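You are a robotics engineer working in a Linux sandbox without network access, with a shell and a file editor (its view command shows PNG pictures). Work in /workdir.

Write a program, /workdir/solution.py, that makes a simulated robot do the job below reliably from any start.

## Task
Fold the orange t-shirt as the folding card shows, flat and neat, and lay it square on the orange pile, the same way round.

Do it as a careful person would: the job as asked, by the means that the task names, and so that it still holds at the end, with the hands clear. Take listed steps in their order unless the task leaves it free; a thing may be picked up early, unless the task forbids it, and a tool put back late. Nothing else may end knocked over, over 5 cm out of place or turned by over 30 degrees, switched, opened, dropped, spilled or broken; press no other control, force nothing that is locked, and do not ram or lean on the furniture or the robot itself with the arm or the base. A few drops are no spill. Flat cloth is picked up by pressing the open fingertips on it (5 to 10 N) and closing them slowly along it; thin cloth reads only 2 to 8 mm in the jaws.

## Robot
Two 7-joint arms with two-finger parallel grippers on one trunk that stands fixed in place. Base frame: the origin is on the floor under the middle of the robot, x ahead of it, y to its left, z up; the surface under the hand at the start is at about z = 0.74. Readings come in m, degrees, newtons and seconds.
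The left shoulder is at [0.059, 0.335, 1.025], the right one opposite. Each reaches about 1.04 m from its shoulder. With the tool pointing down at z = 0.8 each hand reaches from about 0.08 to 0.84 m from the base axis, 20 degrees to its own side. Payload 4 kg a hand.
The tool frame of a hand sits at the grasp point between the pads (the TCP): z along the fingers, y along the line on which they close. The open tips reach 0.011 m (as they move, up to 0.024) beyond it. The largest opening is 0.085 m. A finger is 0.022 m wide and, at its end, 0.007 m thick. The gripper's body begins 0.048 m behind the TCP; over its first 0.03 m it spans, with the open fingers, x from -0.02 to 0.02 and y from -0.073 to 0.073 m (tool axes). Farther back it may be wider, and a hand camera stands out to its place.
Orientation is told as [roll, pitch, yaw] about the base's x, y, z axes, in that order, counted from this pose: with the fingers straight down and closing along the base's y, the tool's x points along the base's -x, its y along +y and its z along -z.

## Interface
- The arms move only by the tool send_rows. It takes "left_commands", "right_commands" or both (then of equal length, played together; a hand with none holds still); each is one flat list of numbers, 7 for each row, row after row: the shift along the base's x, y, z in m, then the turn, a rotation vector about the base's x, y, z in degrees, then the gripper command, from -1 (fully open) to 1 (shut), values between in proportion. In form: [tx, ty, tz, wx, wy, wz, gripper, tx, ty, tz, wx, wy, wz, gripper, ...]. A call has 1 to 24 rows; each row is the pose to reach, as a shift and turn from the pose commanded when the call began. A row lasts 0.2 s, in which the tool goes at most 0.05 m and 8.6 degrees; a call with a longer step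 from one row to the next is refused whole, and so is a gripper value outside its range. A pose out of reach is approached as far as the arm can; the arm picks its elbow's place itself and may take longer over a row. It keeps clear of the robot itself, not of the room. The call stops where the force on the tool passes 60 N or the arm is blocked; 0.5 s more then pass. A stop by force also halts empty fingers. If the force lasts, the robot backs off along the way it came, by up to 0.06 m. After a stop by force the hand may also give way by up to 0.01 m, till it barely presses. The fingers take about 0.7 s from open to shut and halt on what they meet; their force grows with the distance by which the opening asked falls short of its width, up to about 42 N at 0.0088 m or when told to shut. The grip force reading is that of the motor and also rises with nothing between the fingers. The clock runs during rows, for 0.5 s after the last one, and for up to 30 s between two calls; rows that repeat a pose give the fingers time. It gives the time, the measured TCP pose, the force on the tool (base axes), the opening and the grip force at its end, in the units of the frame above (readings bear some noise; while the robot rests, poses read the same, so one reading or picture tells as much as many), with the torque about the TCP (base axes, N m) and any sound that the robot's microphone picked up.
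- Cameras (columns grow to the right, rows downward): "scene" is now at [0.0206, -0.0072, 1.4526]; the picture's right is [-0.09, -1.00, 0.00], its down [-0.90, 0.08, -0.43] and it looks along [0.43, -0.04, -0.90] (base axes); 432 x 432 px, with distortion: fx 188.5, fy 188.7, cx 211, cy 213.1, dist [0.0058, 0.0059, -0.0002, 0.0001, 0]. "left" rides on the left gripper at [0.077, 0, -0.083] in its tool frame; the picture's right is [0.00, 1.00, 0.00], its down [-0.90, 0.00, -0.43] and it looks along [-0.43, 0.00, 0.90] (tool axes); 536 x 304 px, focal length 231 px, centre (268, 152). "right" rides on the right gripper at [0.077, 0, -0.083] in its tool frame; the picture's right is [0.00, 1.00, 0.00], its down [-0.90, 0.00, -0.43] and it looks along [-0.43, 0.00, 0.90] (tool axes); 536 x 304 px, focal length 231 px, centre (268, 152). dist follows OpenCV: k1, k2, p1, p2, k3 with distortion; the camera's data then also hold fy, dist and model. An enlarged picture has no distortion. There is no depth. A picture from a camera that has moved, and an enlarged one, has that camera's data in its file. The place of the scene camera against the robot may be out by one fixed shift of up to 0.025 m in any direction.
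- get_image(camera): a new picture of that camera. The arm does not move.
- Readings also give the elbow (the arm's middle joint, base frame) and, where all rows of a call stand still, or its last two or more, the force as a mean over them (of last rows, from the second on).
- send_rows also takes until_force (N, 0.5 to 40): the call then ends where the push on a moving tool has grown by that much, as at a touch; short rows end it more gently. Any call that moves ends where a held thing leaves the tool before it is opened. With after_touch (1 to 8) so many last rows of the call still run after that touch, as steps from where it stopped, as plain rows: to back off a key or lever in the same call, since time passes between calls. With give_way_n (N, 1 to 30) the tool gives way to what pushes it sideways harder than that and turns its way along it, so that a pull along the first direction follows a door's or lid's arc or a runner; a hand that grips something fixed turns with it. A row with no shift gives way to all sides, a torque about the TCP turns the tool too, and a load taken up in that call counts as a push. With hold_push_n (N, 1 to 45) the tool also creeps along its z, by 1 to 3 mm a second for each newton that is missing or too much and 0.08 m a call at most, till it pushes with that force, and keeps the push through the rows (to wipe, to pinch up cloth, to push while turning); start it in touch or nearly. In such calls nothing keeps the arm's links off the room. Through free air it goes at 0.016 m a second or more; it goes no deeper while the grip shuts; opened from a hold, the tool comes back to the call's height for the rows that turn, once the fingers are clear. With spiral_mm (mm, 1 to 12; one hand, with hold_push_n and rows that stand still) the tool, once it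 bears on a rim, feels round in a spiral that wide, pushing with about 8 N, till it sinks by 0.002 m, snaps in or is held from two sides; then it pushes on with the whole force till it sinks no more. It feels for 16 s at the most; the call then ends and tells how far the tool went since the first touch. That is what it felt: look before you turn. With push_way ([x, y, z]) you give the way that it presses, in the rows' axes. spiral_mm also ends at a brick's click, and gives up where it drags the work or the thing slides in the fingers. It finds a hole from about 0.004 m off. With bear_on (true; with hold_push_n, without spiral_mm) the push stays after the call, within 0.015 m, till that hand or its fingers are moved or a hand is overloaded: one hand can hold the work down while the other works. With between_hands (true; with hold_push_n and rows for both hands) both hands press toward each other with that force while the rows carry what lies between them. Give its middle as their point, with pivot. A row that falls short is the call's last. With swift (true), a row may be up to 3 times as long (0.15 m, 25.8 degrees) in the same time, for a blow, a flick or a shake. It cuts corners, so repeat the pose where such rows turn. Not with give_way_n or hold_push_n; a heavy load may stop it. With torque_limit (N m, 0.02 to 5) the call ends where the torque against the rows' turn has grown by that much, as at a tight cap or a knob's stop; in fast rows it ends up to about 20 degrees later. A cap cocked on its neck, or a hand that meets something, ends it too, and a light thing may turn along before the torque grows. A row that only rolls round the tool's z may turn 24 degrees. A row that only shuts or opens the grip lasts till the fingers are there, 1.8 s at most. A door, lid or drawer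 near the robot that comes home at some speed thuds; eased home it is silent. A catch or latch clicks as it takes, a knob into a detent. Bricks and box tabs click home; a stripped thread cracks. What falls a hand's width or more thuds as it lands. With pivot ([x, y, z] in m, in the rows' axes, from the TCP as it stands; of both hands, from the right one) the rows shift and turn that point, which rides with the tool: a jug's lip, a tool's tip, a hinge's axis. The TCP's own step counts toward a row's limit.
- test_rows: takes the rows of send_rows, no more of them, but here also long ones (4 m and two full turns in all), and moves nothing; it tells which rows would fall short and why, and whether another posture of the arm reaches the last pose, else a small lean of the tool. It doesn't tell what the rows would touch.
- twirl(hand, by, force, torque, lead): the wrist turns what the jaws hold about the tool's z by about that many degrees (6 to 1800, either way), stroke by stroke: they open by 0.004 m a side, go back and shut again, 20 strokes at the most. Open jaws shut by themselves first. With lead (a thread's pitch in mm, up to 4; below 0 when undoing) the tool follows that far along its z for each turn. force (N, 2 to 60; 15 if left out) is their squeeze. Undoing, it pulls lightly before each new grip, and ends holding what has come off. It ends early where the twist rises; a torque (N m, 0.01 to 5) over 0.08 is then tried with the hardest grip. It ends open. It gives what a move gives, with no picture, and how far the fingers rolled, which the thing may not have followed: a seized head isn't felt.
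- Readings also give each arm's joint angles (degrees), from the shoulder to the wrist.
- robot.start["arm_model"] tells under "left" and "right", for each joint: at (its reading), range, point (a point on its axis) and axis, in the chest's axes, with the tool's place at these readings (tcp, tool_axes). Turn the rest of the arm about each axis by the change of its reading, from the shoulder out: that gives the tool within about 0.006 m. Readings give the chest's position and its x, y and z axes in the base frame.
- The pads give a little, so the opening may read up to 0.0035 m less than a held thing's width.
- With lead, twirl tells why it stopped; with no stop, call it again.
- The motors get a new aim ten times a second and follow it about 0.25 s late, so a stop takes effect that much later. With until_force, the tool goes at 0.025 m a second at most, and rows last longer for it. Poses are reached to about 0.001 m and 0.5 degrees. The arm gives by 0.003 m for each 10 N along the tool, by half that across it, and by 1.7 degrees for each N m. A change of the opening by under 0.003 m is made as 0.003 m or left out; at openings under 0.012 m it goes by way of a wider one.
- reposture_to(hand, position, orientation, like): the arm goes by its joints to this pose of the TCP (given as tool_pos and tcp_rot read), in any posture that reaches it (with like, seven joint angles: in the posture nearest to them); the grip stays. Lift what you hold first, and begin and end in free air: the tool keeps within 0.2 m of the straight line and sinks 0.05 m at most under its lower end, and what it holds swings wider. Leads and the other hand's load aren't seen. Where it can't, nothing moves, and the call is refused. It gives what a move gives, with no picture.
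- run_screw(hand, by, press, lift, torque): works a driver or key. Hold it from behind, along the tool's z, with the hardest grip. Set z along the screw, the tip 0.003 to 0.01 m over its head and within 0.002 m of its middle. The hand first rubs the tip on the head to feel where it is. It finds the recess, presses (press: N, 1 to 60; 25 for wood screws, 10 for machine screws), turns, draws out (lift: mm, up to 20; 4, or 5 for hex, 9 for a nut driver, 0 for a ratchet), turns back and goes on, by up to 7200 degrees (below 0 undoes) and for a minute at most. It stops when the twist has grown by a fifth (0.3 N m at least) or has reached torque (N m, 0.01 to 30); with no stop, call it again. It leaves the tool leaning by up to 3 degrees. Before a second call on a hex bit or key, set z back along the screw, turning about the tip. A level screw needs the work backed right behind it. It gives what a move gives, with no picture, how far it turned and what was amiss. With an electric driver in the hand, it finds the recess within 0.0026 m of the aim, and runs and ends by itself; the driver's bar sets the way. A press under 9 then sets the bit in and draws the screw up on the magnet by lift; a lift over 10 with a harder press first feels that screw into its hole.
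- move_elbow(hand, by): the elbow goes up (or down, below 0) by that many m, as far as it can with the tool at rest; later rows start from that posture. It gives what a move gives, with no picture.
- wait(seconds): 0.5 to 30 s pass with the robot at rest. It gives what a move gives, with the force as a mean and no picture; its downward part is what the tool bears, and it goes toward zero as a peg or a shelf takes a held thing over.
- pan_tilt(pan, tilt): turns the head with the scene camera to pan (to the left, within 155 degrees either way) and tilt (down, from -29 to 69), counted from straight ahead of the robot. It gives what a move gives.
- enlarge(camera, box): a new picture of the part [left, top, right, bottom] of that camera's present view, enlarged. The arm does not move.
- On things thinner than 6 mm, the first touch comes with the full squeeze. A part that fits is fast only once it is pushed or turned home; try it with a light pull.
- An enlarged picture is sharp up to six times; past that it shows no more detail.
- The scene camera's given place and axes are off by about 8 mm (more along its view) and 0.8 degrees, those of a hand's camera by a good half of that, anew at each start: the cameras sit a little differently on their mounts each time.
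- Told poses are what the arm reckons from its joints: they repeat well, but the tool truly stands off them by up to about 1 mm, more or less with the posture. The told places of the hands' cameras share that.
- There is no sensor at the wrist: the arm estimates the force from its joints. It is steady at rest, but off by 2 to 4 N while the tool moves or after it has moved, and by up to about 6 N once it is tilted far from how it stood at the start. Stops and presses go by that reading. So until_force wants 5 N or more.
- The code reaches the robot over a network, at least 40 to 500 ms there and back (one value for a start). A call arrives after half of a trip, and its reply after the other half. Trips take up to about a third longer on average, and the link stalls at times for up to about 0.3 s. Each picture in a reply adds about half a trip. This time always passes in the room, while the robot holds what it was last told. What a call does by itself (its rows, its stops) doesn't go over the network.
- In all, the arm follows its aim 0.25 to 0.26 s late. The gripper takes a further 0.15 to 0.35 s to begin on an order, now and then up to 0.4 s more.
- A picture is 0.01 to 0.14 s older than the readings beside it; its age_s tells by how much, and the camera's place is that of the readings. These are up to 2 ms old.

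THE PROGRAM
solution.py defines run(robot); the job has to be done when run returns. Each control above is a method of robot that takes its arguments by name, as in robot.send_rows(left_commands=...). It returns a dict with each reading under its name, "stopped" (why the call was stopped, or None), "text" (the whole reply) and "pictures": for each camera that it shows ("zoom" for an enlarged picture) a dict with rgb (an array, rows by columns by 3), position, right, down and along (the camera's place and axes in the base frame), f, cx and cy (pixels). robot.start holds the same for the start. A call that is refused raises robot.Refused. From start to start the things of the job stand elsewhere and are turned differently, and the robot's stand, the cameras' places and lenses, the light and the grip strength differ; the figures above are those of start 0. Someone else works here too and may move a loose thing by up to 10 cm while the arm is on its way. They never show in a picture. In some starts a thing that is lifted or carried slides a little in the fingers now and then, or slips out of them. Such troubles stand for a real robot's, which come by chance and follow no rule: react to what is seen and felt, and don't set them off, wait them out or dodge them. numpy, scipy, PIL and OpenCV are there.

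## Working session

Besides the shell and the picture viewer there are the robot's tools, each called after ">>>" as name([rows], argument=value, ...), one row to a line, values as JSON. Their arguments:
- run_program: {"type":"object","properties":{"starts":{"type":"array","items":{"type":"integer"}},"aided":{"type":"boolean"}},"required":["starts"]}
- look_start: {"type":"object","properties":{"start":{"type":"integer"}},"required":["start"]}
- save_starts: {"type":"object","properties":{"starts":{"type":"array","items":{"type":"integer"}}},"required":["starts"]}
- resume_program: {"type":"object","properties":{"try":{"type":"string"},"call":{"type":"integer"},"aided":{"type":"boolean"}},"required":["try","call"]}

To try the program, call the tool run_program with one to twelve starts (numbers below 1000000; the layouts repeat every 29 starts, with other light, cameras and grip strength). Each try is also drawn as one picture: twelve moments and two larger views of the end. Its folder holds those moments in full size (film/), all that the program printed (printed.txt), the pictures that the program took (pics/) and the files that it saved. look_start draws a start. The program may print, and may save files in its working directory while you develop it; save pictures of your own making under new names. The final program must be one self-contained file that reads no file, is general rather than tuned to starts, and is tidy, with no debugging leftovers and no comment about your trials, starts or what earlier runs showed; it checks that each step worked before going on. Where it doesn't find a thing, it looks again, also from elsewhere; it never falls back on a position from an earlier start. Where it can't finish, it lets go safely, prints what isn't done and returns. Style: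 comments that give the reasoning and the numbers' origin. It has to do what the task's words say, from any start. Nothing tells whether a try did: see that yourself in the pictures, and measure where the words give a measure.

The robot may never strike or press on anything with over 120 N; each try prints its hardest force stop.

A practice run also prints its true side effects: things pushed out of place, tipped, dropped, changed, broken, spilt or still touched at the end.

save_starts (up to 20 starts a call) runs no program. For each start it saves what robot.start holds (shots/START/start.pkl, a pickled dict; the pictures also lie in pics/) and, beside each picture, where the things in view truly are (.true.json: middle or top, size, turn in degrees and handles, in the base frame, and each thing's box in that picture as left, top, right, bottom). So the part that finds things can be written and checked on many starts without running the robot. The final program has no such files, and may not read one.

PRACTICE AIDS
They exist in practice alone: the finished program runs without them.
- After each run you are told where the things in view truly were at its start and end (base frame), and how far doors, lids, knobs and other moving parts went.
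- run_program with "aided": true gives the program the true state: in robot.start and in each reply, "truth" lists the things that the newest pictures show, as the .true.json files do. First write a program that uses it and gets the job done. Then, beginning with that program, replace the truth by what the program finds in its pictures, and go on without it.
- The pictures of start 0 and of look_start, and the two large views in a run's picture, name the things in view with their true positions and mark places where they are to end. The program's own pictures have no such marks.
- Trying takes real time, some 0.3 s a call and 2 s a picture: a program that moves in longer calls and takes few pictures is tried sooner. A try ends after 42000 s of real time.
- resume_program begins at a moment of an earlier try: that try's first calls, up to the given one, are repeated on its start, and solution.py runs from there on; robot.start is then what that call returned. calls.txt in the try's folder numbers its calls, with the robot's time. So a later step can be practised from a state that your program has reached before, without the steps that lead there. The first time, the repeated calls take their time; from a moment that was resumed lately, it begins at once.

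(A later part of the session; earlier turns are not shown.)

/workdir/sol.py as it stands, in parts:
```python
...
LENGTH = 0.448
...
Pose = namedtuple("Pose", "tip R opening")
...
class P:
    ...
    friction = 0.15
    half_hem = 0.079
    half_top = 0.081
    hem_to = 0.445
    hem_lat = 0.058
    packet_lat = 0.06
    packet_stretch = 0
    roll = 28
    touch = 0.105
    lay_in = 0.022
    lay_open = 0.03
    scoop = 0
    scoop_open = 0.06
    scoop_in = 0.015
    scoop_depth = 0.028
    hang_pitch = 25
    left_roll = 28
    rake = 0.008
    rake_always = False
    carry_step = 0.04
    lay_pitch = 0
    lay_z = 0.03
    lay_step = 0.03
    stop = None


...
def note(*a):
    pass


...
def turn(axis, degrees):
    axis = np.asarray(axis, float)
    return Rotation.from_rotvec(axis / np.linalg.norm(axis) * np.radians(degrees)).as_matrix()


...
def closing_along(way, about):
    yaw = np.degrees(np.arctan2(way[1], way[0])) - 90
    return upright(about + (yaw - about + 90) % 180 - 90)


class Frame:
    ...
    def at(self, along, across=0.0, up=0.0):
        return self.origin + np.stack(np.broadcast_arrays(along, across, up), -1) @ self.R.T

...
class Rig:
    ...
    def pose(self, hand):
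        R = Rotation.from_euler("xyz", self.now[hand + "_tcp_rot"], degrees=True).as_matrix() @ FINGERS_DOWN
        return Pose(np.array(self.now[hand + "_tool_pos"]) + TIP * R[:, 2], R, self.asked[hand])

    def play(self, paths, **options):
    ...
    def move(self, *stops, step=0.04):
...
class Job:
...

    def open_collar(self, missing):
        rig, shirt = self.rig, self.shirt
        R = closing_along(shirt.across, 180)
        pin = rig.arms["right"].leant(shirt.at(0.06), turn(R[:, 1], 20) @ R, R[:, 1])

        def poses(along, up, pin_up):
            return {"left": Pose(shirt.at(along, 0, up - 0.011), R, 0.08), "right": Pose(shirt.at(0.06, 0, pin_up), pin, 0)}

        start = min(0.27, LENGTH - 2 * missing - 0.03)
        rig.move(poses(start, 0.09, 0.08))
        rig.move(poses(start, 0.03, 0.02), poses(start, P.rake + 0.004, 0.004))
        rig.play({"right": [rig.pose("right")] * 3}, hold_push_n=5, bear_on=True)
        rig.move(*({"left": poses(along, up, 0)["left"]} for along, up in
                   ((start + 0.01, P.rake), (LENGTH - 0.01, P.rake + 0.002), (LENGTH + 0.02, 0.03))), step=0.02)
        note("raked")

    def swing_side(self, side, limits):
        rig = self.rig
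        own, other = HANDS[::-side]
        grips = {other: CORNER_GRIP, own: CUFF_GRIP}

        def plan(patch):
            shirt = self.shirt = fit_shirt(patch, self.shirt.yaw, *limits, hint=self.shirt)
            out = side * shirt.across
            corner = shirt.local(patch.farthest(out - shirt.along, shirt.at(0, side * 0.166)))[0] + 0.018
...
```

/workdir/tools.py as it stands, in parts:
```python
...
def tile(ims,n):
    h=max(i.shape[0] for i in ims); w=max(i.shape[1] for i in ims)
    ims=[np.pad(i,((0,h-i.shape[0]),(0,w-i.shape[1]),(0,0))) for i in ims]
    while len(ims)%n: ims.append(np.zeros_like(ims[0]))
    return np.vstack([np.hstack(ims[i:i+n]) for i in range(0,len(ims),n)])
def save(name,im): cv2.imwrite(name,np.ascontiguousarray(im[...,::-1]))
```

```bash
cd /workdir && cat dev.py; echo ------; cat var.py; echo ------; cat mkres.py; echo ------; cat t1.py; echo -----; cat fake.py; echo ----; cat lg.sh; echo ---; cat pick.py; echo ---; cat fin.py
```

```text
# ---- practice overlay
import time, pickle
T0=time.time(); JOB=None; LOG=[]
class Stop(BaseException): pass
def fmt(x):
    if isinstance(x,str): return x
    a=np.asarray(x,float)
    return ' '.join('%.3f'%v if abs(v)<1 else '%.1f'%v for v in a.ravel())
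def true_pile():
    t=TP[0]; return Frame([*t['centre'][:2],0.782],(t['yaw']+270)%360-180)
TP=[None]
def note(*a):
    rig=JOB.rig; line=' '.join(fmt(x) for x in a); t=truth()
    if a[0]=='shirt' and t:
        c=np.array(t['own_corners']); d=c[0]-c[1]; line+=' | true '+fmt([*((c[0]+c[1])/2)[:2],np.degrees(np.arctan2(d[1],d[0]))-90])
    if a[0] in ('flipped','strip','packet') and t: line+=' top '+fmt(t['top_z'])
    if a[0]=='pile' and truth('folded orange t-shirt') and JOB.pile is None: TP[0]=truth('folded orange t-shirt'); line+=' | true '+fmt([*true_pile().origin[:2],true_pile().yaw])
    if a[0]=='result' and t and TP[0]:
        L=true_pile().local; line+='\n[%d 0 0] done '%CALLS[0]+' '.join(fmt(x) for x in (t['top_z'],'neck',L(np.array(t['neck'])),'corners',L(np.array(t['corners']))[:,:2]))
    LOG.append('[%d %.0f %.0f] %s'%(CALLS[0],rig.now['clock'],time.time()-T0,line)); open('log.txt','w').write('\n'.join(LOG)+'\n')
    if a[0]=='shirt': pickle.dump(rig.errors,open('errors.pkl','wb'))
    if a[0]==P.stop: raise Stop()
    if a[0]=='up': rig.zoom(np.array([0.85,0,0]),0.45)
    if a[0] in ('laid','hang') or a[0]=='pinch' and any('packet' in l for l in LOG): rig.picture('right')
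    if a[0]=='hang': rig.zoom(JOB.pile_middle+[0.08*(a[0]=='hang'),0,0],0.22)
def truth(name='orange t-shirt'):
    ts=[t for t in JOB.rig.now.get('truth',[]) if t['name']==name]
    return max(ts,key=lambda t:t['centre'][2]) if ts else None
CALLS=[0]; _call=Rig.call
def call(self,name,**k):
    CALLS[0]+=1; return _call(self,name,**k)
Rig.call=call
PILES={(.463,.46):0,(.509,.36):1,(.49,.355):2,(.368,.358):3,(.377,.449):4,(.432,.456):5,(.386,.521):6,(.53,.421):7,(.495,.34):8,(.459,.366):9,(.469,.413):10,(.368,.364):11,(.521,.421):12,(.553,.465):13,(.483,.375):14,(.448,.452):15,(.529,.531):16,(.576,.392):17,(.461,.437):18,(.499,.422):19,(.354,.429):20,(.494,.409):21,(.451,.25):22,(.35,.382):23,(.48,.423):24,(.403,.428):25,(.508,.43):26,(.52,.449):27,(.446,.49):28}
_search=Job.search
def search(self):
    global JOB
    JOB=self; _search(self); t=truth('folded orange t-shirt'); c=t['centre'] if t else self.pile_middle
    n=PILES[min(PILES,key=lambda k:np.hypot(k[0]-c[0],k[1]-c[1]))]
    for k,v in VARIANTS.get(n,{}).items():
        if k.isupper(): globals()[k]=v
        else: assert hasattr(P,k),k; setattr(P,k,v)
Job.search=search
_run=run
def run(robot):
    global JOB
    if robot.start['clock']>5:
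        import types,base64
        st=pickle.loads(base64.b64decode(STATE)); start=dict(st['start']); start.update({k:v for k,v in robot.start.items()})
        class R:
            def __getattr__(s,k): return start if k=='start' else getattr(robot,k)
        JOB=job=Job(R()); job.rig.errors=st['errors']; job.rig.scene=job.rig.picture('scene'); job.rig.asked={h:0.04 for h in HANDS}
        job.middle=np.array(truth()['centre']); job.pile_middle=np.array(truth('folded orange t-shirt')['centre']); job.shirt=Frame([0,0,TABLE],181)
        for k,v in RESUME.items():
            if k.isupper(): globals()[k]=v
            else: assert hasattr(P,k),k; setattr(P,k,v)
        try: RESUME_STEP(job); job.rig.zoom(job.pile_middle,0.17)
        except Stop: pass
        print('\n'.join(l for l in LOG if any(w in l for w in ('pinch','slid','hang','laid','done','flipped')))); return
    try:
        _run(robot)
        JOB.rig.zoom(JOB.pile_middle if JOB.pile else np.array([0.5,0.1,0]),0.17 if JOB.pile else 0.45)
    except Stop: pass
------
VARIANTS={k:dict(scoop=35) for k in (8,16,13,28,3,20,17,27,22)}
------
# mkres.py RUN START 'dict(...)' [step]: build solution.py for a resume
import sys,pickle,base64,os,numpy as np
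run,s,var=sys.argv[1:4]; step=sys.argv[4] if len(sys.argv)>4 else 'Job.turn_onto_pile'
st=pickle.load(open(f'shots/{int(s)%29}/start.pkl','rb'))
import json
start=json.loads(json.dumps({k:st[k] for k in ('arm_model','chest position')},default=lambda a:a.tolist()))
E={k:v.tolist() for k,v in pickle.load(open(f'runs/{run}_start{s}/errors.pkl','rb')).items()}
b=base64.b64encode(pickle.dumps(dict(start=start,errors=E),protocol=2)).decode()
src=open('sol.py').read()+open('dev.py').read().replace("job.rig.errors=st['errors']","job.rig.errors={k:np.array(v) for k,v in st['errors'].items()}")+open('var.py').read()
open('solution.py','w').write(src+f'\nSTATE="{b}"\nRESUME={var}\nRESUME_STEP={step}\n')
------
import fake,solution as S,importlib
for n in (0,3,22,20):
    importlib.reload(S); f=fake.Fake(n,S); o=S.Job.turn_face_down
    def t(self): o(self); self.open_collar(0.085); self.rig.rest(); raise S.Stop()
    S.Job.turn_face_down=t; S.run(f); print(n,f.miny,f.gap,f.cg,f.j7,f.bad)
-----
"""kinematic stand-in for the robot with a painted world, to catch slips of the pen and reach problems before a slow run"""
import pickle,json,sys,numpy as np,cv2
from lib0 import Arm,arms,ori,rpy,Rot,HANDS
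import tools
def segdist(a0,a1,b0,b1):
    t=np.linspace(0,1,9)[:,None]; A=a0+(a1-a0)*t; B=b0+(b1-b0)*t
    return np.linalg.norm(A[:,None]-B[None],axis=2).min()
class Fake:
    class Refused(Exception): pass
    def __init__(s,n,S,dp=(0,0,0)):
        s.S=S; s.start=pickle.load(open(f'shots/{n}/start.pkl','rb')); T=json.load(open(f'shots/{n}/pics/000_scene.true.json'))['things']; s.start['truth']=T
        s.A=arms(s); s.q={h:s.A[h].q0.copy() for h in HANDS}; s.t=0; s.w={h:.085 for h in HANDS}; s.miny=0; s.gap=9; s.pinches=0; s.bad=[]; s.j7=0; s.minx=9
        sh=[t for t in T if t['name']=='orange t-shirt'][0]; nk=np.array(sh['neck']); c=np.array(sh['own_corners']); u=nk-np.array(sh['centre']); yaw=np.degrees(np.arctan2(u[1],u[0]))
        s.sh=S.Frame([*(nk-0.433*u/np.linalg.norm(u))[:2],0.742],yaw); s.clip=[-1,1,0]; s.up=True
        for t in T:
            if t['name'].startswith('folded'): t['centre'][0]+=dp[0]; t['centre'][1]+=dp[1]; t['yaw']+=dp[2]
        p=max([t for t in T if t['name'].startswith('folded')],key=lambda t:t['centre'][2]); s.pile=S.Frame([*p['centre'][:2],0.782],(p['yaw']+270)%360-180)
        s.cam=dict(position=[0.02,0,1.45],f=190.,cx=216.,cy=216.); R=Rot.from_euler('ZY',[12,58],degrees=True).as_matrix(); s.cam.update(right=-R[:,1],down=-R[:,2],along=R[:,0]); s.onpile=False
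    def paint(s,c,shape):
        im=np.full(shape+(3,),175,'u1'); S=s.S
        def poly(P,col):
            u,v=tools.project(c,P); cv2.fillPoly(im,[(np.c_[u,v]*16).astype('i4')],col,cv2.LINE_AA,4)
        a=np.linspace(0,6.28,30)
        for z in np.linspace(-0.04,0,9): poly(s.pile.at(np.array([-1,1,1,-1])*0.1145,np.array([-1,-1,1,1])*0.0945,z),(170,92,38))
        poly(s.pile.at(-0.03+0.04*np.cos(a),0.04*np.sin(a)),(215,185,25))
        if not s.onpile:
            al,ac=S.shirt_outline(); poly(s.sh.at(np.maximum(al,s.clip[2]),np.clip(ac,*s.clip[:2])),(170,92,38))
            if s.up: poly(s.sh.at(0.3+0.04*np.cos(a),0.04*np.sin(a)),(215,185,25))
        return dict(c,rgb=im)
    def rd(s):
        r={'clock':s.t,'stopped':None,'text':'','pictures':{}}
        for h in HANDS:
            p,R,pts,_=s.A[h].fk(s.q[h]); r[h+'_tool_pos']=p.round(4).tolist(); r[h+'_tcp_rot']=rpy(R).round(1).tolist(); r[h+'_joint angles']=s.q[h].round(1).tolist(); r[h+'_elbow']=pts[3].round(3).tolist(); r[h+'_force']=[0,0,0]; r[h+'_opening']=round(max(s.w[h],0.004),4)
        return r
    def send_rows(s,**kw):
        hs=[h for h in HANDS if h+'_commands' in kw]; rows={h:np.array(kw[h+'_commands']).reshape(-1,7) for h in hs}; P0={h:s.A[h].fk(s.q[h]) for h in hs}; last={h:np.zeros(7) for h in hs}; worst=dict.fromkeys(hs,0)
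        for i in range(len(rows[hs[0]])):
            assert i<24
            for h in hs:
                r=rows[h][i]; assert np.linalg.norm(r[:3]-last[h][:3])<=0.05,r
                assert np.degrees((Rot.from_rotvec(r[3:6],degrees=True)*Rot.from_rotvec(last[h][3:6],degrees=True).inv()).magnitude())<=8.6
                last[h]=r; s.q[h],e=s.A[h].ik(P0[h][0]+r[:3],Rot.from_rotvec(r[3:6],degrees=True).as_matrix()@P0[h][1],s.q[h],it=5); worst[h]=max(worst[h],e); s.j7=max(s.j7,abs(s.q[h][6]))
            L={}
            for h in HANDS:
                p,R,pts,_=s.A[h].fk(s.q[h]); L[h]=[pts[1],pts[3],pts[5],p-R[:,2]*0.09]; ys=np.r_[pts[:,1],(p+R@[0.09,0,-0.083])[1]+0.04]
                if ys.min()<s.miny and s.t>5: s.miny=ys.min(); s.wy=(s.pinches,int(ys.argmin()))
            g=min((segdist(L['left'][a],L['left'][a+1],L['right'][b],L['right'][b+1]),a,b) for a in range(3) for b in range(3))
            for h,o in (HANDS,HANDS[::-1]):
                p,R,_,_=s.A[h].fk(s.q[h]); c=p+R@[0.077,0,-0.09]; po,Ro,_,_=s.A[o].fk(s.q[o]); s.cg=min(getattr(s,'cg',9),segdist(c,c,po-Ro[:,2]*0.03,po-Ro[:,2]*0.25))
            if g[0]<s.gap: s.gap=g[0]; s.wg=(s.pinches,s.held if hasattr(s,'held') else 0,g[1:],np.round(L['left'][1:],2).tolist(),np.round(L['right'][1:],2).tolist())
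        for h in hs:
            if worst[h]>0.002: s.bad.append('%s@%d:%.3f q%s'%(h[0],s.pinches,worst[h],s.q[h].round().astype(int)))
        was=s.w[hs[0]]
        for h in hs: s.w[h]=(1-rows[h][-1][6])*0.0425
        mid=np.mean([s.A[h].fk(s.q[h])[0] for h in HANDS],0)
        if 'hold_push_n' in kw and s.w[hs[0]]==0: s.pinches+=1; s.held=True; s.p0=mid
        if getattr(s,'held',0) and s.w[hs[0]]>0:
            s.held=False; p0,p1=s.sh.local(s.p0),s.sh.local(mid)
            if np.linalg.norm(p1-p0)<0.03: pass
            elif s.up: s.sh=s.S.Frame([mid[0]+0.36,mid[1],0.742],180); s.up=False
            elif abs(p0[1])>0.12: s.clip[int(p0[1]>0)]=0.09*np.sign(p0[1])
            elif s.clip[1]==1: s.sh=s.S.Frame(s.sh.origin+(mid-s.p0)*[1,1,0],180)
            elif s.clip[2]==0: s.clip[2]=0.22
            else: s.onpile=True
        s.t+=0.2*len(rows[hs[0]])+0.7
        return s.rd()
    def reposture_to(s,hand,position,orientation,like):
        s.q[hand],e=s.A[hand].ik(np.array(position),ori(*orientation),like); s.t+=3
        if e>0.002: s.bad.append('repost')
        return s.rd()
    def wait(s,seconds): s.t+=seconds; return s.rd()
    def pan_tilt(s,pan,tilt): return s.rd()
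    def get_image(s,camera):
        if camera=='scene': return dict(s.rd(),pictures={camera:s.paint(s.cam,(432,432))})
        p,R,_,_=s.A[camera].fk(s.q[camera]); c=dict(position=p+R@[0.077,0,-0.083],right=R[:,1],down=R@[-0.9028,0,-0.43],along=R@[-0.43,0,0.9028],f=231.,cx=268.,cy=152.)
        return dict(s.rd(),pictures={camera:s.paint(c,(304,536))})
    def enlarge(s,camera,box):
        if camera!='scene':
            c=s.get_image(camera)['pictures'][camera]; n=max(box[2]-box[0],box[3]-box[1]); k=432/n; c=dict(c,f=231*k,cx=216-((box[0]+box[2])/2-268)*k,cy=216-((box[1]+box[3])/2-152)*k)
            return dict(s.rd(),pictures={'zoom':s.paint(c,(432,432))})
        n=max(box[2]-box[0],box[3]-box[1]); k=432/n; c=dict(s.cam,f=190*k,cx=216-((box[0]+box[2])/2-216)*k,cy=216-((box[1]+box[3])/2-216)*k)
        return dict(s.rd(),pictures={'zoom':s.paint(c,(432,432))})
if __name__=='__main__':
    import importlib,solution
    for n in sys.argv[1:]:
        importlib.reload(solution); f=Fake(int(n),solution); solution.run(f); print(n,'miny %.3f gap %.3f j7 %.0f t %.0f pinches %d'%(f.miny,f.gap,f.j7,f.t,f.pinches),'cam %.3f'%f.cg,f.wy,f.wg if f.gap<0.11 else '',*f.bad,flush=True)
----
# lg.sh RUN pattern starts...
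r=$1; p=$2; shift; shift; for s in "$@"; do echo "== $s"; grep -E "$p" runs/${r}_start$s/log.txt | sed -E 's/^\[([0-9]+) [0-9]+ [0-9]+\]/\1/; s/0\.([0-9]{3})/\1/g' | cut -c1-150; done
---
# pick.py RUN starts note offset ncol scale [cam] [out]: the picture(s) taken at/after a log note (offset: nth picture of that camera from the note's call on)
import sys,glob,re
from tools import *
run,starts,spec,n,sc=sys.argv[1:6]; out=sys.argv[6] if len(sys.argv)>6 else 'v/a.png'; ims=[]
def pictures(s):
    calls=[l.split() for l in open(f'runs/{run}_start{s}/calls.txt') if l[:1].isdigit() or l[:1]==' ']
    took=[int(c[0]) for c in calls if c[3] in ('get_image','enlarge')]
    fs=sorted(f for f in glob.glob(f'runs/{run}_start{s}/pics/*.png') if '/000_' not in f)
    return list(zip(took[::-1],fs[::-1]))[::-1]
for s in starts.split(','):
    ps=pictures(s); log=[(int(l[1:].split()[0]),l.split('] ')[1].split()[0]) for l in open(f'runs/{run}_start{s}/log.txt')]
    for item in spec.split(','):
        name,k,cam,off=item.split(':'); cs=[c for c,w in log if w==name]; f=None
        try:
            c=cs[int(k)]; off=int(off); sel=[f for t,f in ps if f.endswith(cam+'.png') and (t>c if off>=0 else t<=c)]; f=sel[off]
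        except IndexError: pass
        if f is None: ims.append(np.zeros((10,10,3),'u1')); continue
        im=cv2.imread(f)[...,::-1]; im=np.clip(im*(185/np.percentile(im,90)),0,255).astype('u1'); im=cv2.resize(im,None,fx=float(sc),fy=float(sc),interpolation=cv2.INTER_AREA)
        cv2.putText(im,s+':'+f.split('/')[-1][:5],(3,14),0,0.5,(0,255,0),1); ims.append(im)
save(out,tile(ims,int(n)))
---
# fin.py RUN starts ncol [idx]: last left-hand picture as a plan in the pile's frame; green: pile outline, thin: +-17 mm
import sys,glob,pickle,re
from tools import *
import sol
run,starts,n=sys.argv[1:4]; idxs=[int(i) for i in (sys.argv[4] if len(sys.argv)>4 else '-1').split(',')]; ims=[]
for s in starts.split(','):
  for idx in idxs:
    E=pickle.load(open(f'runs/{run}_start{s}/errors.pkl','rb'))
    T=json.load(open(f'shots/{int(s)%29}/pics/000_scene.true.json'))['things']; t=max([t for t in T if t['name'].startswith('folded')],key=lambda t:t['centre'][2])
    F=sol.Frame([*t['centre'][:2],0.795],t['yaw']+90)
    v=sol.View(load(sorted(glob.glob(f'runs/{run}_start{s}/pics/*_zoom.png'))[idx])).corrected(E['left'])
    k=1250; a,c=np.meshgrid(np.arange(0.17,-0.17,-1/k),np.arange(0.15,-0.15,-1/k),indexing='ij')
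    im=cv2.remap(v.rgb,v.pixels(F.at(a,c)).astype('f4'),None,cv2.INTER_CUBIC); im=np.clip(im*(200/np.percentile(im,88)),0,255).astype('u1')
    for d,col in ((0,(0,200,0)),(0.017,(90,90,255)),(-0.017,(90,90,255))):
        g=im.copy(); cv2.rectangle(g,(int((0.15-0.0945-d)*k),int((0.17-0.1145-d)*k)),(int((0.15+0.0945+d)*k),int((0.17+0.1145+d)*k)),col,1); im=cv2.addWeighted(im,0.5,g,0.5,0)
    cv2.putText(im,s,(3,16),0,0.6,(0,150,0),2); ims.append(im)
save('v/a.png',tile(ims,int(n)))
```

```bash
cd /workdir && python3 - <<'E'
s=open('sol.py').read()
a=s.index("    def open_collar"); b=s.index("    def swing_side")
new='''    def open_collar(self, missing):
        rig, shirt = self.rig, self.shirt
        R = closing_along(shirt.across, 180)
        pin = turn(shirt.along, P.pin_roll) @ closing_along(shirt.across, 180)

        def poses(along, up, pin_up):
            return {"right": Pose(shirt.at(along, 0, up - 0.011), R, 0.08), "left": Pose(shirt.at(0.05, 0, pin_up), pin, 0)}

        start = min(0.29, LENGTH - 2 * missing - 0.02)
        rig.move({"left": poses(start, 0.09, 0.08)["left"]})
        rig.move(poses(start, 0.09, 0.03))
        rig.move(poses(start, 0.03, 0.015), poses(start, P.rake + 0.004, 0.006))
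        rig.play({"left": [rig.pose("left")] * 3}, hold_push_n=5, bear_on=True)
        rig.move(*({"right": poses(along, up, 0)["right"]} for along, up in
                   ((start + 0.01, P.rake), (LENGTH - 0.01, P.rake + 0.002), (LENGTH + 0.02, 0.03))), step=0.02)
        note("raked")

'''
s=s[:a]+new+s[b:]
s=s.replace("    rake = 0.008\n","    rake = 0.008\n    pin_roll = 35\n")
open('sol.py','w').write(s)
E
for r in 25 35 45; do echo "VARIANTS={k:dict(pin_roll=$r) for k in range(29)}" > var.py; cat sol.py dev.py var.py > solution.py; python3 t1.py; done
```

```text
0 -0.3351849682457883 0.1830976929183477 0.1392656480606983 151.6697801433478 []
3 -0.3353820389472474 0.1829941184067046 0.13927279496821895 165.82479120892685 []
22 -0.3914857379662675 0.1827954738869101 0.13927818743999332 152.95569320337043 []
20 -0.3354786943781176 0.1832345056389305 0.1392045335759434 164.85846651618124 []
0 -0.3351849682457883 0.1830976929183477 0.14544607371273338 151.6697801433478 []
3 -0.3353820389472474 0.1829941184067046 0.14536383570879813 165.82479120892685 []
22 -0.3914857379662675 0.1827954738869101 0.1454724714867144 152.95569320337043 []
20 -0.3354786943781176 0.1832345056389305 0.14538249173065562 164.85846651618124 []
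0 -0.3351849682457883 0.1830976929183477 0.15211436457015978 151.6697801433478 []
3 -0.3353820389472474 0.1829941184067046 0.15210248560661285 165.82479120892685 []
22 -0.3914857379662675 0.1827954738869101 0.15213177580149503 152.95569320337043 []
20 -0.3354786943781176 0.1832345056389305 0.1519877891224702 164.85846651618124 []
```

```bash
cd /workdir && sed -i 's/pin_roll = 35/pin_roll = 25/' sol.py && cat runs/014_start66/log.txt | cut -c1-170; sed -n 55,80p runs/014_start66/calls.txt | cut -c1-100; ls -la --time-style=full-iso runs | grep 014; nproc
```

```text
[11 21 82] calibration 1.0 2.6
[13 21 87] shirt 0.291 -0.101 4.3 | true 0.292 -0.098 3.4
[17 33 713] pinch 2.0 2.7
[19 38 994] up 2.0 2.7
[21 44 1252] down 2.0 2.7
[27 53 1380] flipped 0.721 -0.060 179.8 fit 4.6 8.9 28.9 missing 0.015 body -0.164 0.164 top 0.764
[28 53 1381] side 0.720 -0.061 179.0 at 0.024 -0.164 0.325 -0.227 hem -0.163 0.164 top -0.187 0.183 collar -0.003 lines 0.080 0.078
[32 66 1836] pinch 6.8 4.0
[34 70 2076] over 4.0 2.0
[41 78 2219] side 0.725 -0.052 179.2 at 0.024 0.166 0.320 0.252 hem -0.080 0.166 top -0.075 0.195 collar 0.010 lines 0.078 0.089
[45 92 2592] pinch 2.7 4.8
[47 97 2764] over 2.7 2.7
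[52 103 2869] strip 0.167 0.172 0.175 0.174 0.169 0.216 0.216 0.220 -0.001 -0.001 182.5 collar -0.005 top 0.774
[56 116 3224] pinch 6.4 3.2
[58 119 3356] half -0.012 0.002
[59 122 3491] hem 5.6 3.2
[67 133 3732] pile 0.490 0.342 8.7 0.181 0.222 | true 0.495 0.340 9.0
[71 136 3747] packet 0.179 0.220 0.104 0.110 182.4 top 0.778
[75 146 3998] pinch 6.4 7.2
[77 150 4231] lifted 4.8 4.8
[78 150 4237] follow 0.000 0.000 0.000 0.999
[79 154 4427] hang
[81 158 4654] laid 4.8 4.8
[89 170 4807] pile 0.491 0.349 7.2 0.203 0.235
[89 170 4807] result -0.117 -0.106 0.117 0.113 print -0.030 0.013 -1.6
[89 0 0] done 0.818 neck 0.104 0.023 0.001 corners -0.110 0.089 -0.102 -0.080 0.088 -0.098 0.086 0.111
55 108.6 s send_rows
56 116.0 s send_rows
57 119.2 s send_rows
58 119.3 s enlarge
59 122.4 s send_rows
60 124.3 s send_rows
61 125.4 s send_rows
62 129.3 s send_rows
63 131.1 s reposture_to
64 131.2 s enlarge
65 132.7 s send_rows
66 132.8 s get_image
67 133.0 s enlarge
68 135.3 s send_rows
69 136.5 s reposture_to
70 136.7 s enlarge
71 136.8 s enlarge
72 142.1 s send_rows
73 142.3 s enlarge
74 144.0 s send_rows
75 146.4 s send_rows
76 147.9 s send_rows
77 150.5 s send_rows
78 150.6 s enlarge
79 154.5 s send_rows
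80 154.6 s enlarge
drwxr-xr-x  4 agent agent 4096 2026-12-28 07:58:31.243350149 +0000 005_start3
drwxr-xr-x  4 agent agent 4096 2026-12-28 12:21:00.180014413 +0000 011_start28
drwxr-xr-x  4 agent agent 4096 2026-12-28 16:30:39.760646227 +0000 014_start58
drwxr-xr-x  4 agent agent 4096 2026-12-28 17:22:09.016776527 +0000 014_start59
drwxr-xr-x  4 agent agent 4096 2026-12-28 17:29:57.268796277 +0000 014_start61
drwxr-xr-x  4 agent agent 4096 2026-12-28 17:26:45.240788177 +0000 014_start63
drwxr-xr-x  4 agent agent 4096 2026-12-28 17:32:26.468802570 +0000 014_start64
drwxr-xr-x  4 agent agent 4096 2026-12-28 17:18:44.912767918 +0000 014_start66
drwxr-xr-x  4 agent agent 4096 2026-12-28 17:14:13.092756453 +0000 014_start71
drwxr-xr-x  4 agent agent 4096 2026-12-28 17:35:59.204811543 +0000 014_start74
drwxr-xr-x  4 agent agent 4096 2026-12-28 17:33:06.520804259 +0000 014_start75
drwxr-xr-x  4 agent agent 4096 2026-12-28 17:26:13.240786828 +0000 014_start76
drwxr-xr-x  4 agent agent 4096 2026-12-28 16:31:14.156647678 +0000 014_start79
drwxr-xr-x  4 agent agent 4096 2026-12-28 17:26:23.824787274 +0000 014_start80
2
```

```bash
cd /workdir && echo "VARIANTS={}" > var.py && python3 mkres.py 014 66 'dict(scoop=35)' && tail -c 300 solution.py
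```

```text
UEmVHP3fJKdBgjMRHv3/RjCtwukRHP4x7oa4aL41Hv2/JhvziOcNlWAQAAABsZWZ0cVRdcVUoRz9dLUv+ucJ+R78BhO4mEazLR79jNTgX03WsR78hZiXOq0tLR79v/9G+jObbRz9htaIb7gjEZVgFAAAAcmlnaHRxVl1xVyhHP12DT6QQKOVHPzdnU9aZydZHv3JDC78J6uNHP2G60dWl9vRHP2PZypDTjlxHPzX+ltf2XKpldXUu"
RESUME=dict(scoop=35)
RESUME_STEP=Job.turn_onto_pile
```

>>> resume_program(try="014_start66", call=64, aided=true)

```text
start 66: the program ran to its end; ended at 178 s after 30 calls; force stops 0; side effects: none; picture: runs/015_start66/film.png
truly, at the start (base frame, m): orange t-shirt middle [0.523, -0.084, 0.742], its own corners (two of the hem, then the upper outer ends) [[0.282, 0.068, 0.742], [0.302, -0.264, 0.742], [0.653, -0.329, 0.743], [0.623, 0.174, 0.743]], the middle of its top edge [0.726, -0.072, 0.742], 100% lying open; folded orange t-shirt middle [0.495, 0.34, 0.771], turned -81.0 degrees; folded orange t-shirt middle [0.506, 0.351, 0.75], turned -84.0 degrees; folding card middle [0.847, 0.048, 0.873], turned -93.0 degrees
truly, at the end (base frame, m): orange t-shirt middle [0.457, 0.34, 0.794], its own corners (two of the hem, then the upper outer ends) [[0.54, 0.398, 0.787], [0.552, 0.32, 0.788], [0.488, 0.389, 0.798], [0.482, 0.312, 0.794]], the middle of its top edge [0.568, 0.367, 0.783], 27% lying open; folded orange t-shirt middle [0.495, 0.34, 0.771], turned -81.0 degrees; folded orange t-shirt middle [0.506, 0.351, 0.75], turned -84.0 degrees
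[11 145 1642] slid 2.1 1.2 3.3 2.4 0.900 3.0
[12 151 1768] pinch 8.0 8.0
[17 159 1961] hang 24.7
[20 164 2079] laid 7.6 7.6
[28 175 2165] result -0.136 -0.088 0.105 0.101 print -0.063 0.009 0.847
[28 0 0] done 0.817 neck 0.076 0.015 0.001 corners -0.135 0.089 -0.133 -0.082 0.074 -0.076 0.076 0.084
```

```bash
cd /workdir; ls runs | tail -3
```

```text
014_start79
014_start80
015_start66
```

```bash
cd /workdir && cat runs/015_start66/log.txt | cut -c1-170; ls runs/015_start66/pics runs/015_start66/film; python3 - <<'E'
from tools import *
import glob
fs=sorted(glob.glob('runs/015_start66/pics/*.png'))
print(fs)
E
```

```text
[4 133 1605] pile 0.490 0.342 8.7 0.180 0.222 | true 0.495 0.340 9.0
[8 137 1615] packet 0.179 0.220 0.104 0.110 182.4 top 0.778
[11 145 1642] slid 2.1 1.2 3.3 2.4 0.900 3.0
[12 151 1768] pinch 8.0 8.0
[15 155 1872] lifted 7.6 7.6
[16 155 1875] follow 0.000 0.000 0.000 1.000
[17 159 1961] hang 24.7
[20 164 2079] laid 7.6 7.6
[28 175 2165] pile 0.474 0.345 9.6 0.185 0.243
[28 175 2165] result -0.136 -0.088 0.105 0.101 print -0.063 0.009 0.847
[28 0 0] done 0.817 neck 0.076 0.015 0.001 corners -0.135 0.089 -0.133 -0.082 0.074 -0.076 0.076 0.084
runs/015_start66/film:
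00_0s.png
01_21s.png
02_33s.png
03_49s.png
04_66s.png
05_78s.png
06_92s.png
07_107s.png
08_122s.png
09_142s.png
10_159s.png
11_178s.png

runs/015_start66/pics:
083_zoom.json
083_zoom.png
084_scene.json
084_scene.png
086_left.json
086_left.png
087_zoom.json
087_zoom.png
090_zoom.json
090_zoom.png
091_zoom.json
091_zoom.png
094_zoom.json
094_zoom.png
098_right.json
098_right.png
101_zoom.json
101_zoom.png
104_right.json
104_right.png
105_zoom.json
105_zoom.png
107_right.json
107_right.png
114_left.json
114_left.png
115_zoom.json
115_zoom.png
117_zoom.json
117_zoom.png
['runs/015_start66/pics/083_zoom.png', 'runs/015_start66/pics/084_scene.png', 'runs/015_start66/pics/086_left.png', 'runs/015_start66/pics/087_zoom.png', 'runs/015_start66/pics/090_zoom.png', 'runs/015_start66/pics/091_zoom.png', 'runs/015_start66/pics/094_zoom.png', 'runs/015_start66/pics/098_right.png', 'runs/015_start66/pics/101_zoom.png', 'runs/015_start66/pics/104_right.png', 'runs/015_start66/pics/105_zoom.png', 'runs/015_start66/pics/107_right.png', 'runs/015_start66/pics/114_left.png', 'runs/015_start66/pics/115_zoom.png', 'runs/015_start66/pics/117_zoom.png']
```

View /workdir/runs/015_start66/film.png

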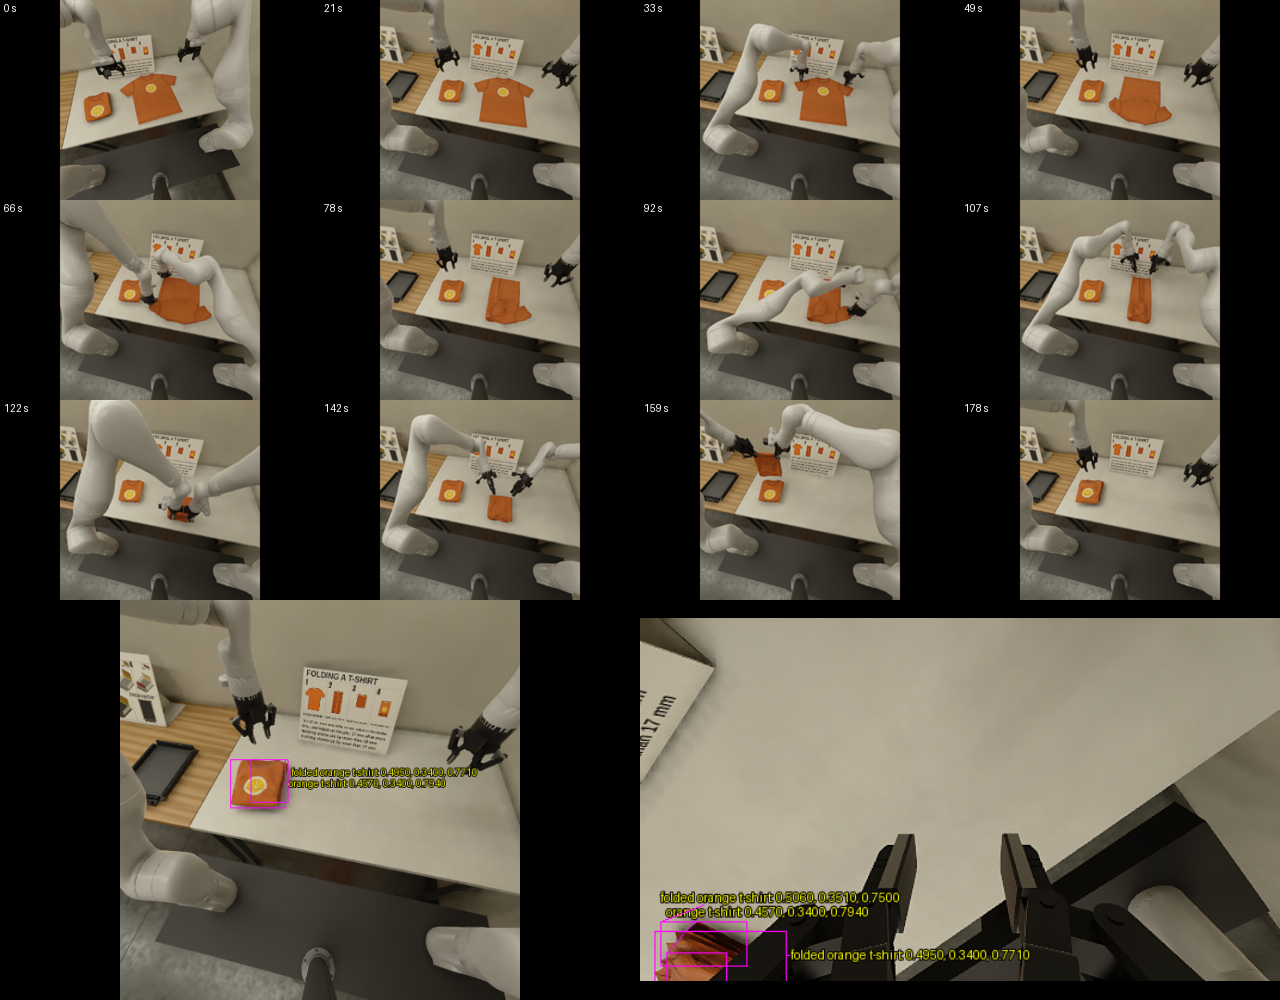

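```bash
cd /workdir && python3 - <<'E'
from tools import *
import glob
def L(f,sc=1):
    im=cv2.imread(f)[...,::-1]; im=np.clip(im*(185/np.percentile(im,90)),0,255).astype('u1'); return cv2.resize(im,None,fx=sc,fy=sc,interpolation=cv2.INTER_AREA)
d='runs/015_start66/pics/'
o=sorted(glob.glob('runs/014_start66/pics/*'))
print([f[-14:] for f in o if f.endswith('png')][-12:])
ims=[L(d+n) for n in ('091_zoom.png','105_zoom.png','115_zoom.png')]+[L(d+n,0.8) for n in ('098_right.png','104_right.png','107_right.png')]
save('v/a.png',tile(ims,3))
E
```

```text
['s/084_left.png', 's/085_zoom.png', 's/089_zoom.png', 's/090_zoom.png', 's/092_zoom.png', 's/098_zoom.png', 's/101_zoom.png', 's/103_left.png', '/104_right.png', 's/110_left.png', 's/111_zoom.png', 's/113_zoom.png']
```

View /workdir/v/a.png

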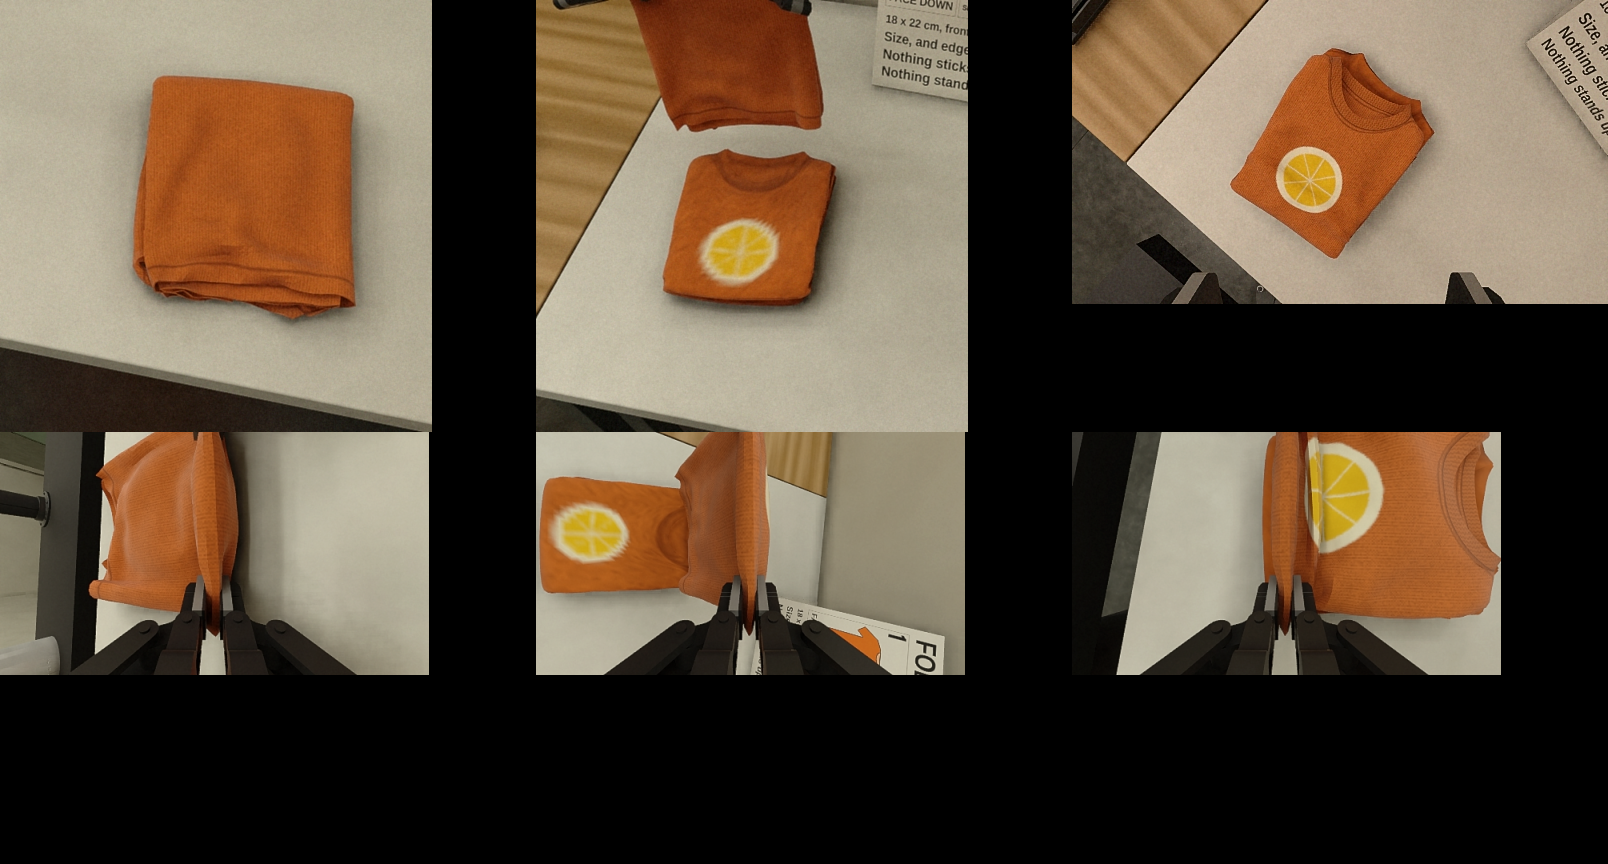

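```bash
cd /workdir && python3 mkres.py 014 66 'dict(scoop=35,scoop_depth=0.045,lay_in=0.045,lay_pitch=20,touch=0.112)'
```

```text
(no output)
```

>>> resume_program(try="014_start66", call=64, aided=true)

```text
start 66: the program ran to its end; ended at 180 s after 30 calls; force stops 0; side effects: none; picture: runs/016_start66/film.png
truly, at the start (base frame, m): orange t-shirt middle [0.523, -0.084, 0.742], its own corners (two of the hem, then the upper outer ends) [[0.282, 0.068, 0.742], [0.302, -0.264, 0.742], [0.653, -0.329, 0.743], [0.623, 0.174, 0.743]], the middle of its top edge [0.726, -0.072, 0.742], 100% lying open; folded orange t-shirt middle [0.495, 0.34, 0.771], turned -81.0 degrees; folded orange t-shirt middle [0.506, 0.351, 0.75], turned -84.0 degrees; folding card middle [0.847, 0.048, 0.873], turned -93.0 degrees
truly, at the end (base frame, m): orange t-shirt middle [0.484, 0.343, 0.795], its own corners (two of the hem, then the upper outer ends) [[0.557, 0.388, 0.791], [0.58, 0.321, 0.789], [0.512, 0.394, 0.79], [0.506, 0.316, 0.794]], the middle of its top edge [0.599, 0.367, 0.783], 27% lying open; folded orange t-shirt middle [0.495, 0.34, 0.771], turned -81.0 degrees; folded orange t-shirt middle [0.506, 0.351, 0.75], turned -84.0 degrees
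[11 144 35] slid 1.7 0.500 3.8 2.4 -1.4 3.4
[12 151 155] pinch 8.0 8.0
[17 159 347] hang 25.0
[20 163 455] laid 7.6 7.6
[28 178 562] result -0.112 -0.089 0.120 0.096 print -0.033 0.009 -0.680
[28 0 0] done 0.816 neck 0.107 0.010 0.001 corners -0.105 0.091 -0.101 -0.081 0.102 -0.081 0.104 0.080
```

```bash
cd /workdir; cat > rv.py <<'E'
# rv.py DIR: pictures of a resumed turn-over
import sys,glob
from tools import *
def L(f,sc=1):
    im=cv2.imread(f)[...,::-1]; im=np.clip(im*(185/np.percentile(im,90)),0,255).astype('u1'); return cv2.resize(im,None,fx=sc,fy=sc,interpolation=cv2.INTER_AREA)
fs=sorted(glob.glob(f'runs/{sys.argv[1]}/pics/*.png')); z=[f for f in fs if 'zoom' in f]; r=[f for f in fs if 'right' in f]
top=np.hstack([L(f,0.7) for f in r[-3:]]); a=[L(z[-3]),L(z[-1]),cv2.resize(L(z[-2]),None,fx=1,fy=1)]
H=max(i.shape[0] for i in a); bot=np.hstack([np.pad(i,((0,H-i.shape[0]),(0,0),(0,0))) for i in a]); W=max(top.shape[1],bot.shape[1])
save('v/a.png',np.vstack([np.pad(i,((0,0),(0,W-i.shape[1]),(0,0))) for i in (top,bot)]))
E
python3 rv.py 016_start66
```

```text
(no output)
```

View /workdir/v/a.png

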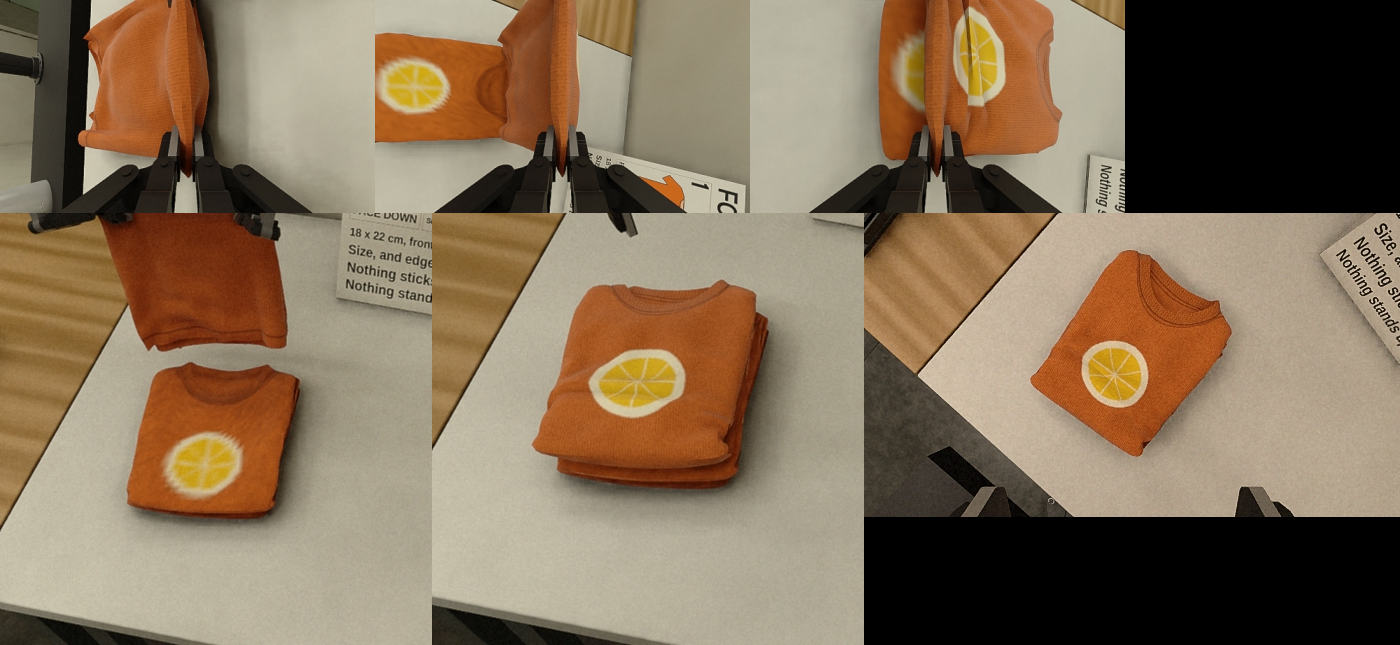

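```bash
cd /workdir && sed -i 's/    scoop = 0/    scoop = 35/; s/scoop_depth = 0.028/scoop_depth = 0.045/; s/lay_in = 0.022/lay_in = 0.043/; s/lay_pitch = 0$/lay_pitch = 20/; s/touch = 0.105/touch = 0.11/' sol.py && sed -i "s/if 'hold_push_n' in kw and s.w\[hs\[0\]\]==0:/if was>0 and len(hs)==2 and s.w['left']==0 and s.w['right']==0:/" fake.py && echo "VARIANTS={}" > var.py && cat sol.py dev.py var.py > solution.py && (time python3 fake.py 0 1 2 3 4 5 6 7 8 9 10 11 12 13 14 > /tmp/f1.txt 2>&1 &  python3 fake.py 15 16 17 18 19 20 21 22 23 24 25 26 27 28 > /tmp/f2.txt 2>&1; wait); cat /tmp/f1.txt /tmp/f2.txt | grep -v "lies on its" | cut -c1-260
```

```text
0 miny -0.389 gap 0.092 j7 152 t 121 pinches 5 cam 0.152 (4, 3) (5, False, (0, 1), [[0.25, 0.57, 1.32], [0.43, 0.76, 1.14], [0.43, 0.64, 0.96]], [[0.14, 0.04, 1.2], [0.18, 0.35, 1.14], [0.29, 0.4, 0.96]])
1 miny -0.405 gap 0.116 j7 162 t 124 pinches 5 cam 0.152 (5, 3) 
2 miny -0.400 gap 0.116 j7 163 t 138 pinches 6 cam 0.152 (5, 3) 
3 miny -0.413 gap 0.116 j7 166 t 131 pinches 5 cam 0.152 (5, 3) 
4 miny -0.388 gap 0.098 j7 164 t 131 pinches 5 cam 0.152 (4, 3) (5, False, (0, 2), [[0.23, 0.53, 1.35], [0.28, 0.71, 1.1], [0.31, 0.6, 0.92]], [[-0.06, 0.05, 1.15], [0.14, 0.29, 1.1], [0.24, 0.37, 0.92]])
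5 miny -0.389 gap 0.116 j7 160 t 124 pinches 5 cam 0.152 (4, 3) 
6 miny -0.388 gap 0.116 j7 168 t 132 pinches 5 cam 0.152 (4, 3) 
7 miny -0.389 gap 0.116 j7 152 t 124 pinches 5 cam 0.152 (4, 3) 
8 miny -0.402 gap 0.116 j7 153 t 134 pinches 6 cam 0.138 (6, 3) 
9 miny -0.412 gap 0.116 j7 154 t 121 pinches 5 cam 0.118 (5, 3) 
10 miny -0.391 gap 0.116 j7 159 t 124 pinches 5 cam 0.152 (4, 3)  r@5:0.003 q[ 45  58 -29  35  28  50  44]
11 miny -0.408 gap 0.116 j7 163 t 125 pinches 5 cam 0.152 (5, 3) 
12 miny -0.389 gap 0.116 j7 161 t 129 pinches 5 cam 0.152 (4, 3) 
13 miny -0.389 gap 0.116 j7 147 t 126 pinches 5 cam 0.134 (4, 3) 
14 miny -0.409 gap 0.116 j7 155 t 124 pinches 5 cam 0.131 (5, 3) 
15 miny -0.389 gap 0.116 j7 151 t 121 pinches 5 cam 0.152 (4, 3) 
16 miny -0.389 gap 0.116 j7 154 t 126 pinches 5 cam 0.152 (4, 3) 
17 miny -0.397 gap 0.116 j7 156 t 123 pinches 5 cam 0.152 (4, 3) 
18 miny -0.389 gap 0.116 j7 159 t 125 pinches 5 cam 0.152 (4, 3) 
19 miny -0.396 gap 0.116 j7 154 t 120 pinches 5 cam 0.152 (4, 3) 
20 miny -0.388 gap 0.116 j7 165 t 130 pinches 5 cam 0.152 (4, 3) 
21 miny -0.392 gap 0.116 j7 161 t 124 pinches 5 cam 0.152 (4, 3) 
22 miny -0.394 gap 0.116 j7 153 t 135 pinches 6 cam 0.135 (5, 3) 
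23 miny -0.399 gap 0.116 j7 162 t 125 pinches 5 cam 0.152 (4, 3) 
24 miny -0.390 gap 0.116 j7 150 t 120 pinches 5 cam 0.152 (4, 3) 
25 miny -0.389 gap 0.116 j7 153 t 122 pinches 5 cam 0.152 (4, 3) 
26 miny -0.389 gap 0.116 j7 160 t 124 pinches 5 cam 0.152 (4, 3)  r@5:0.002 q[ 45  63 -28  30  29  43  55]
27 miny -0.390 gap 0.116 j7 160 t 124 pinches 5 cam 0.152 (4, 3) 
28 miny -0.389 gap 0.089 j7 158 t 122 pinches 5 cam 0.152 (4, 3) (5, False, (0, 1), [[0.27, 0.55, 1.32], [0.37, 0.78, 1.13], [0.39, 0.66, 0.94]], [[0.18, 0.04, 1.19], [0.19, 0.34, 1.13], [0.29, 0.41, 0.94]])
real	1m5.876s
user	1m1.040s
sys	0m3.584s
```

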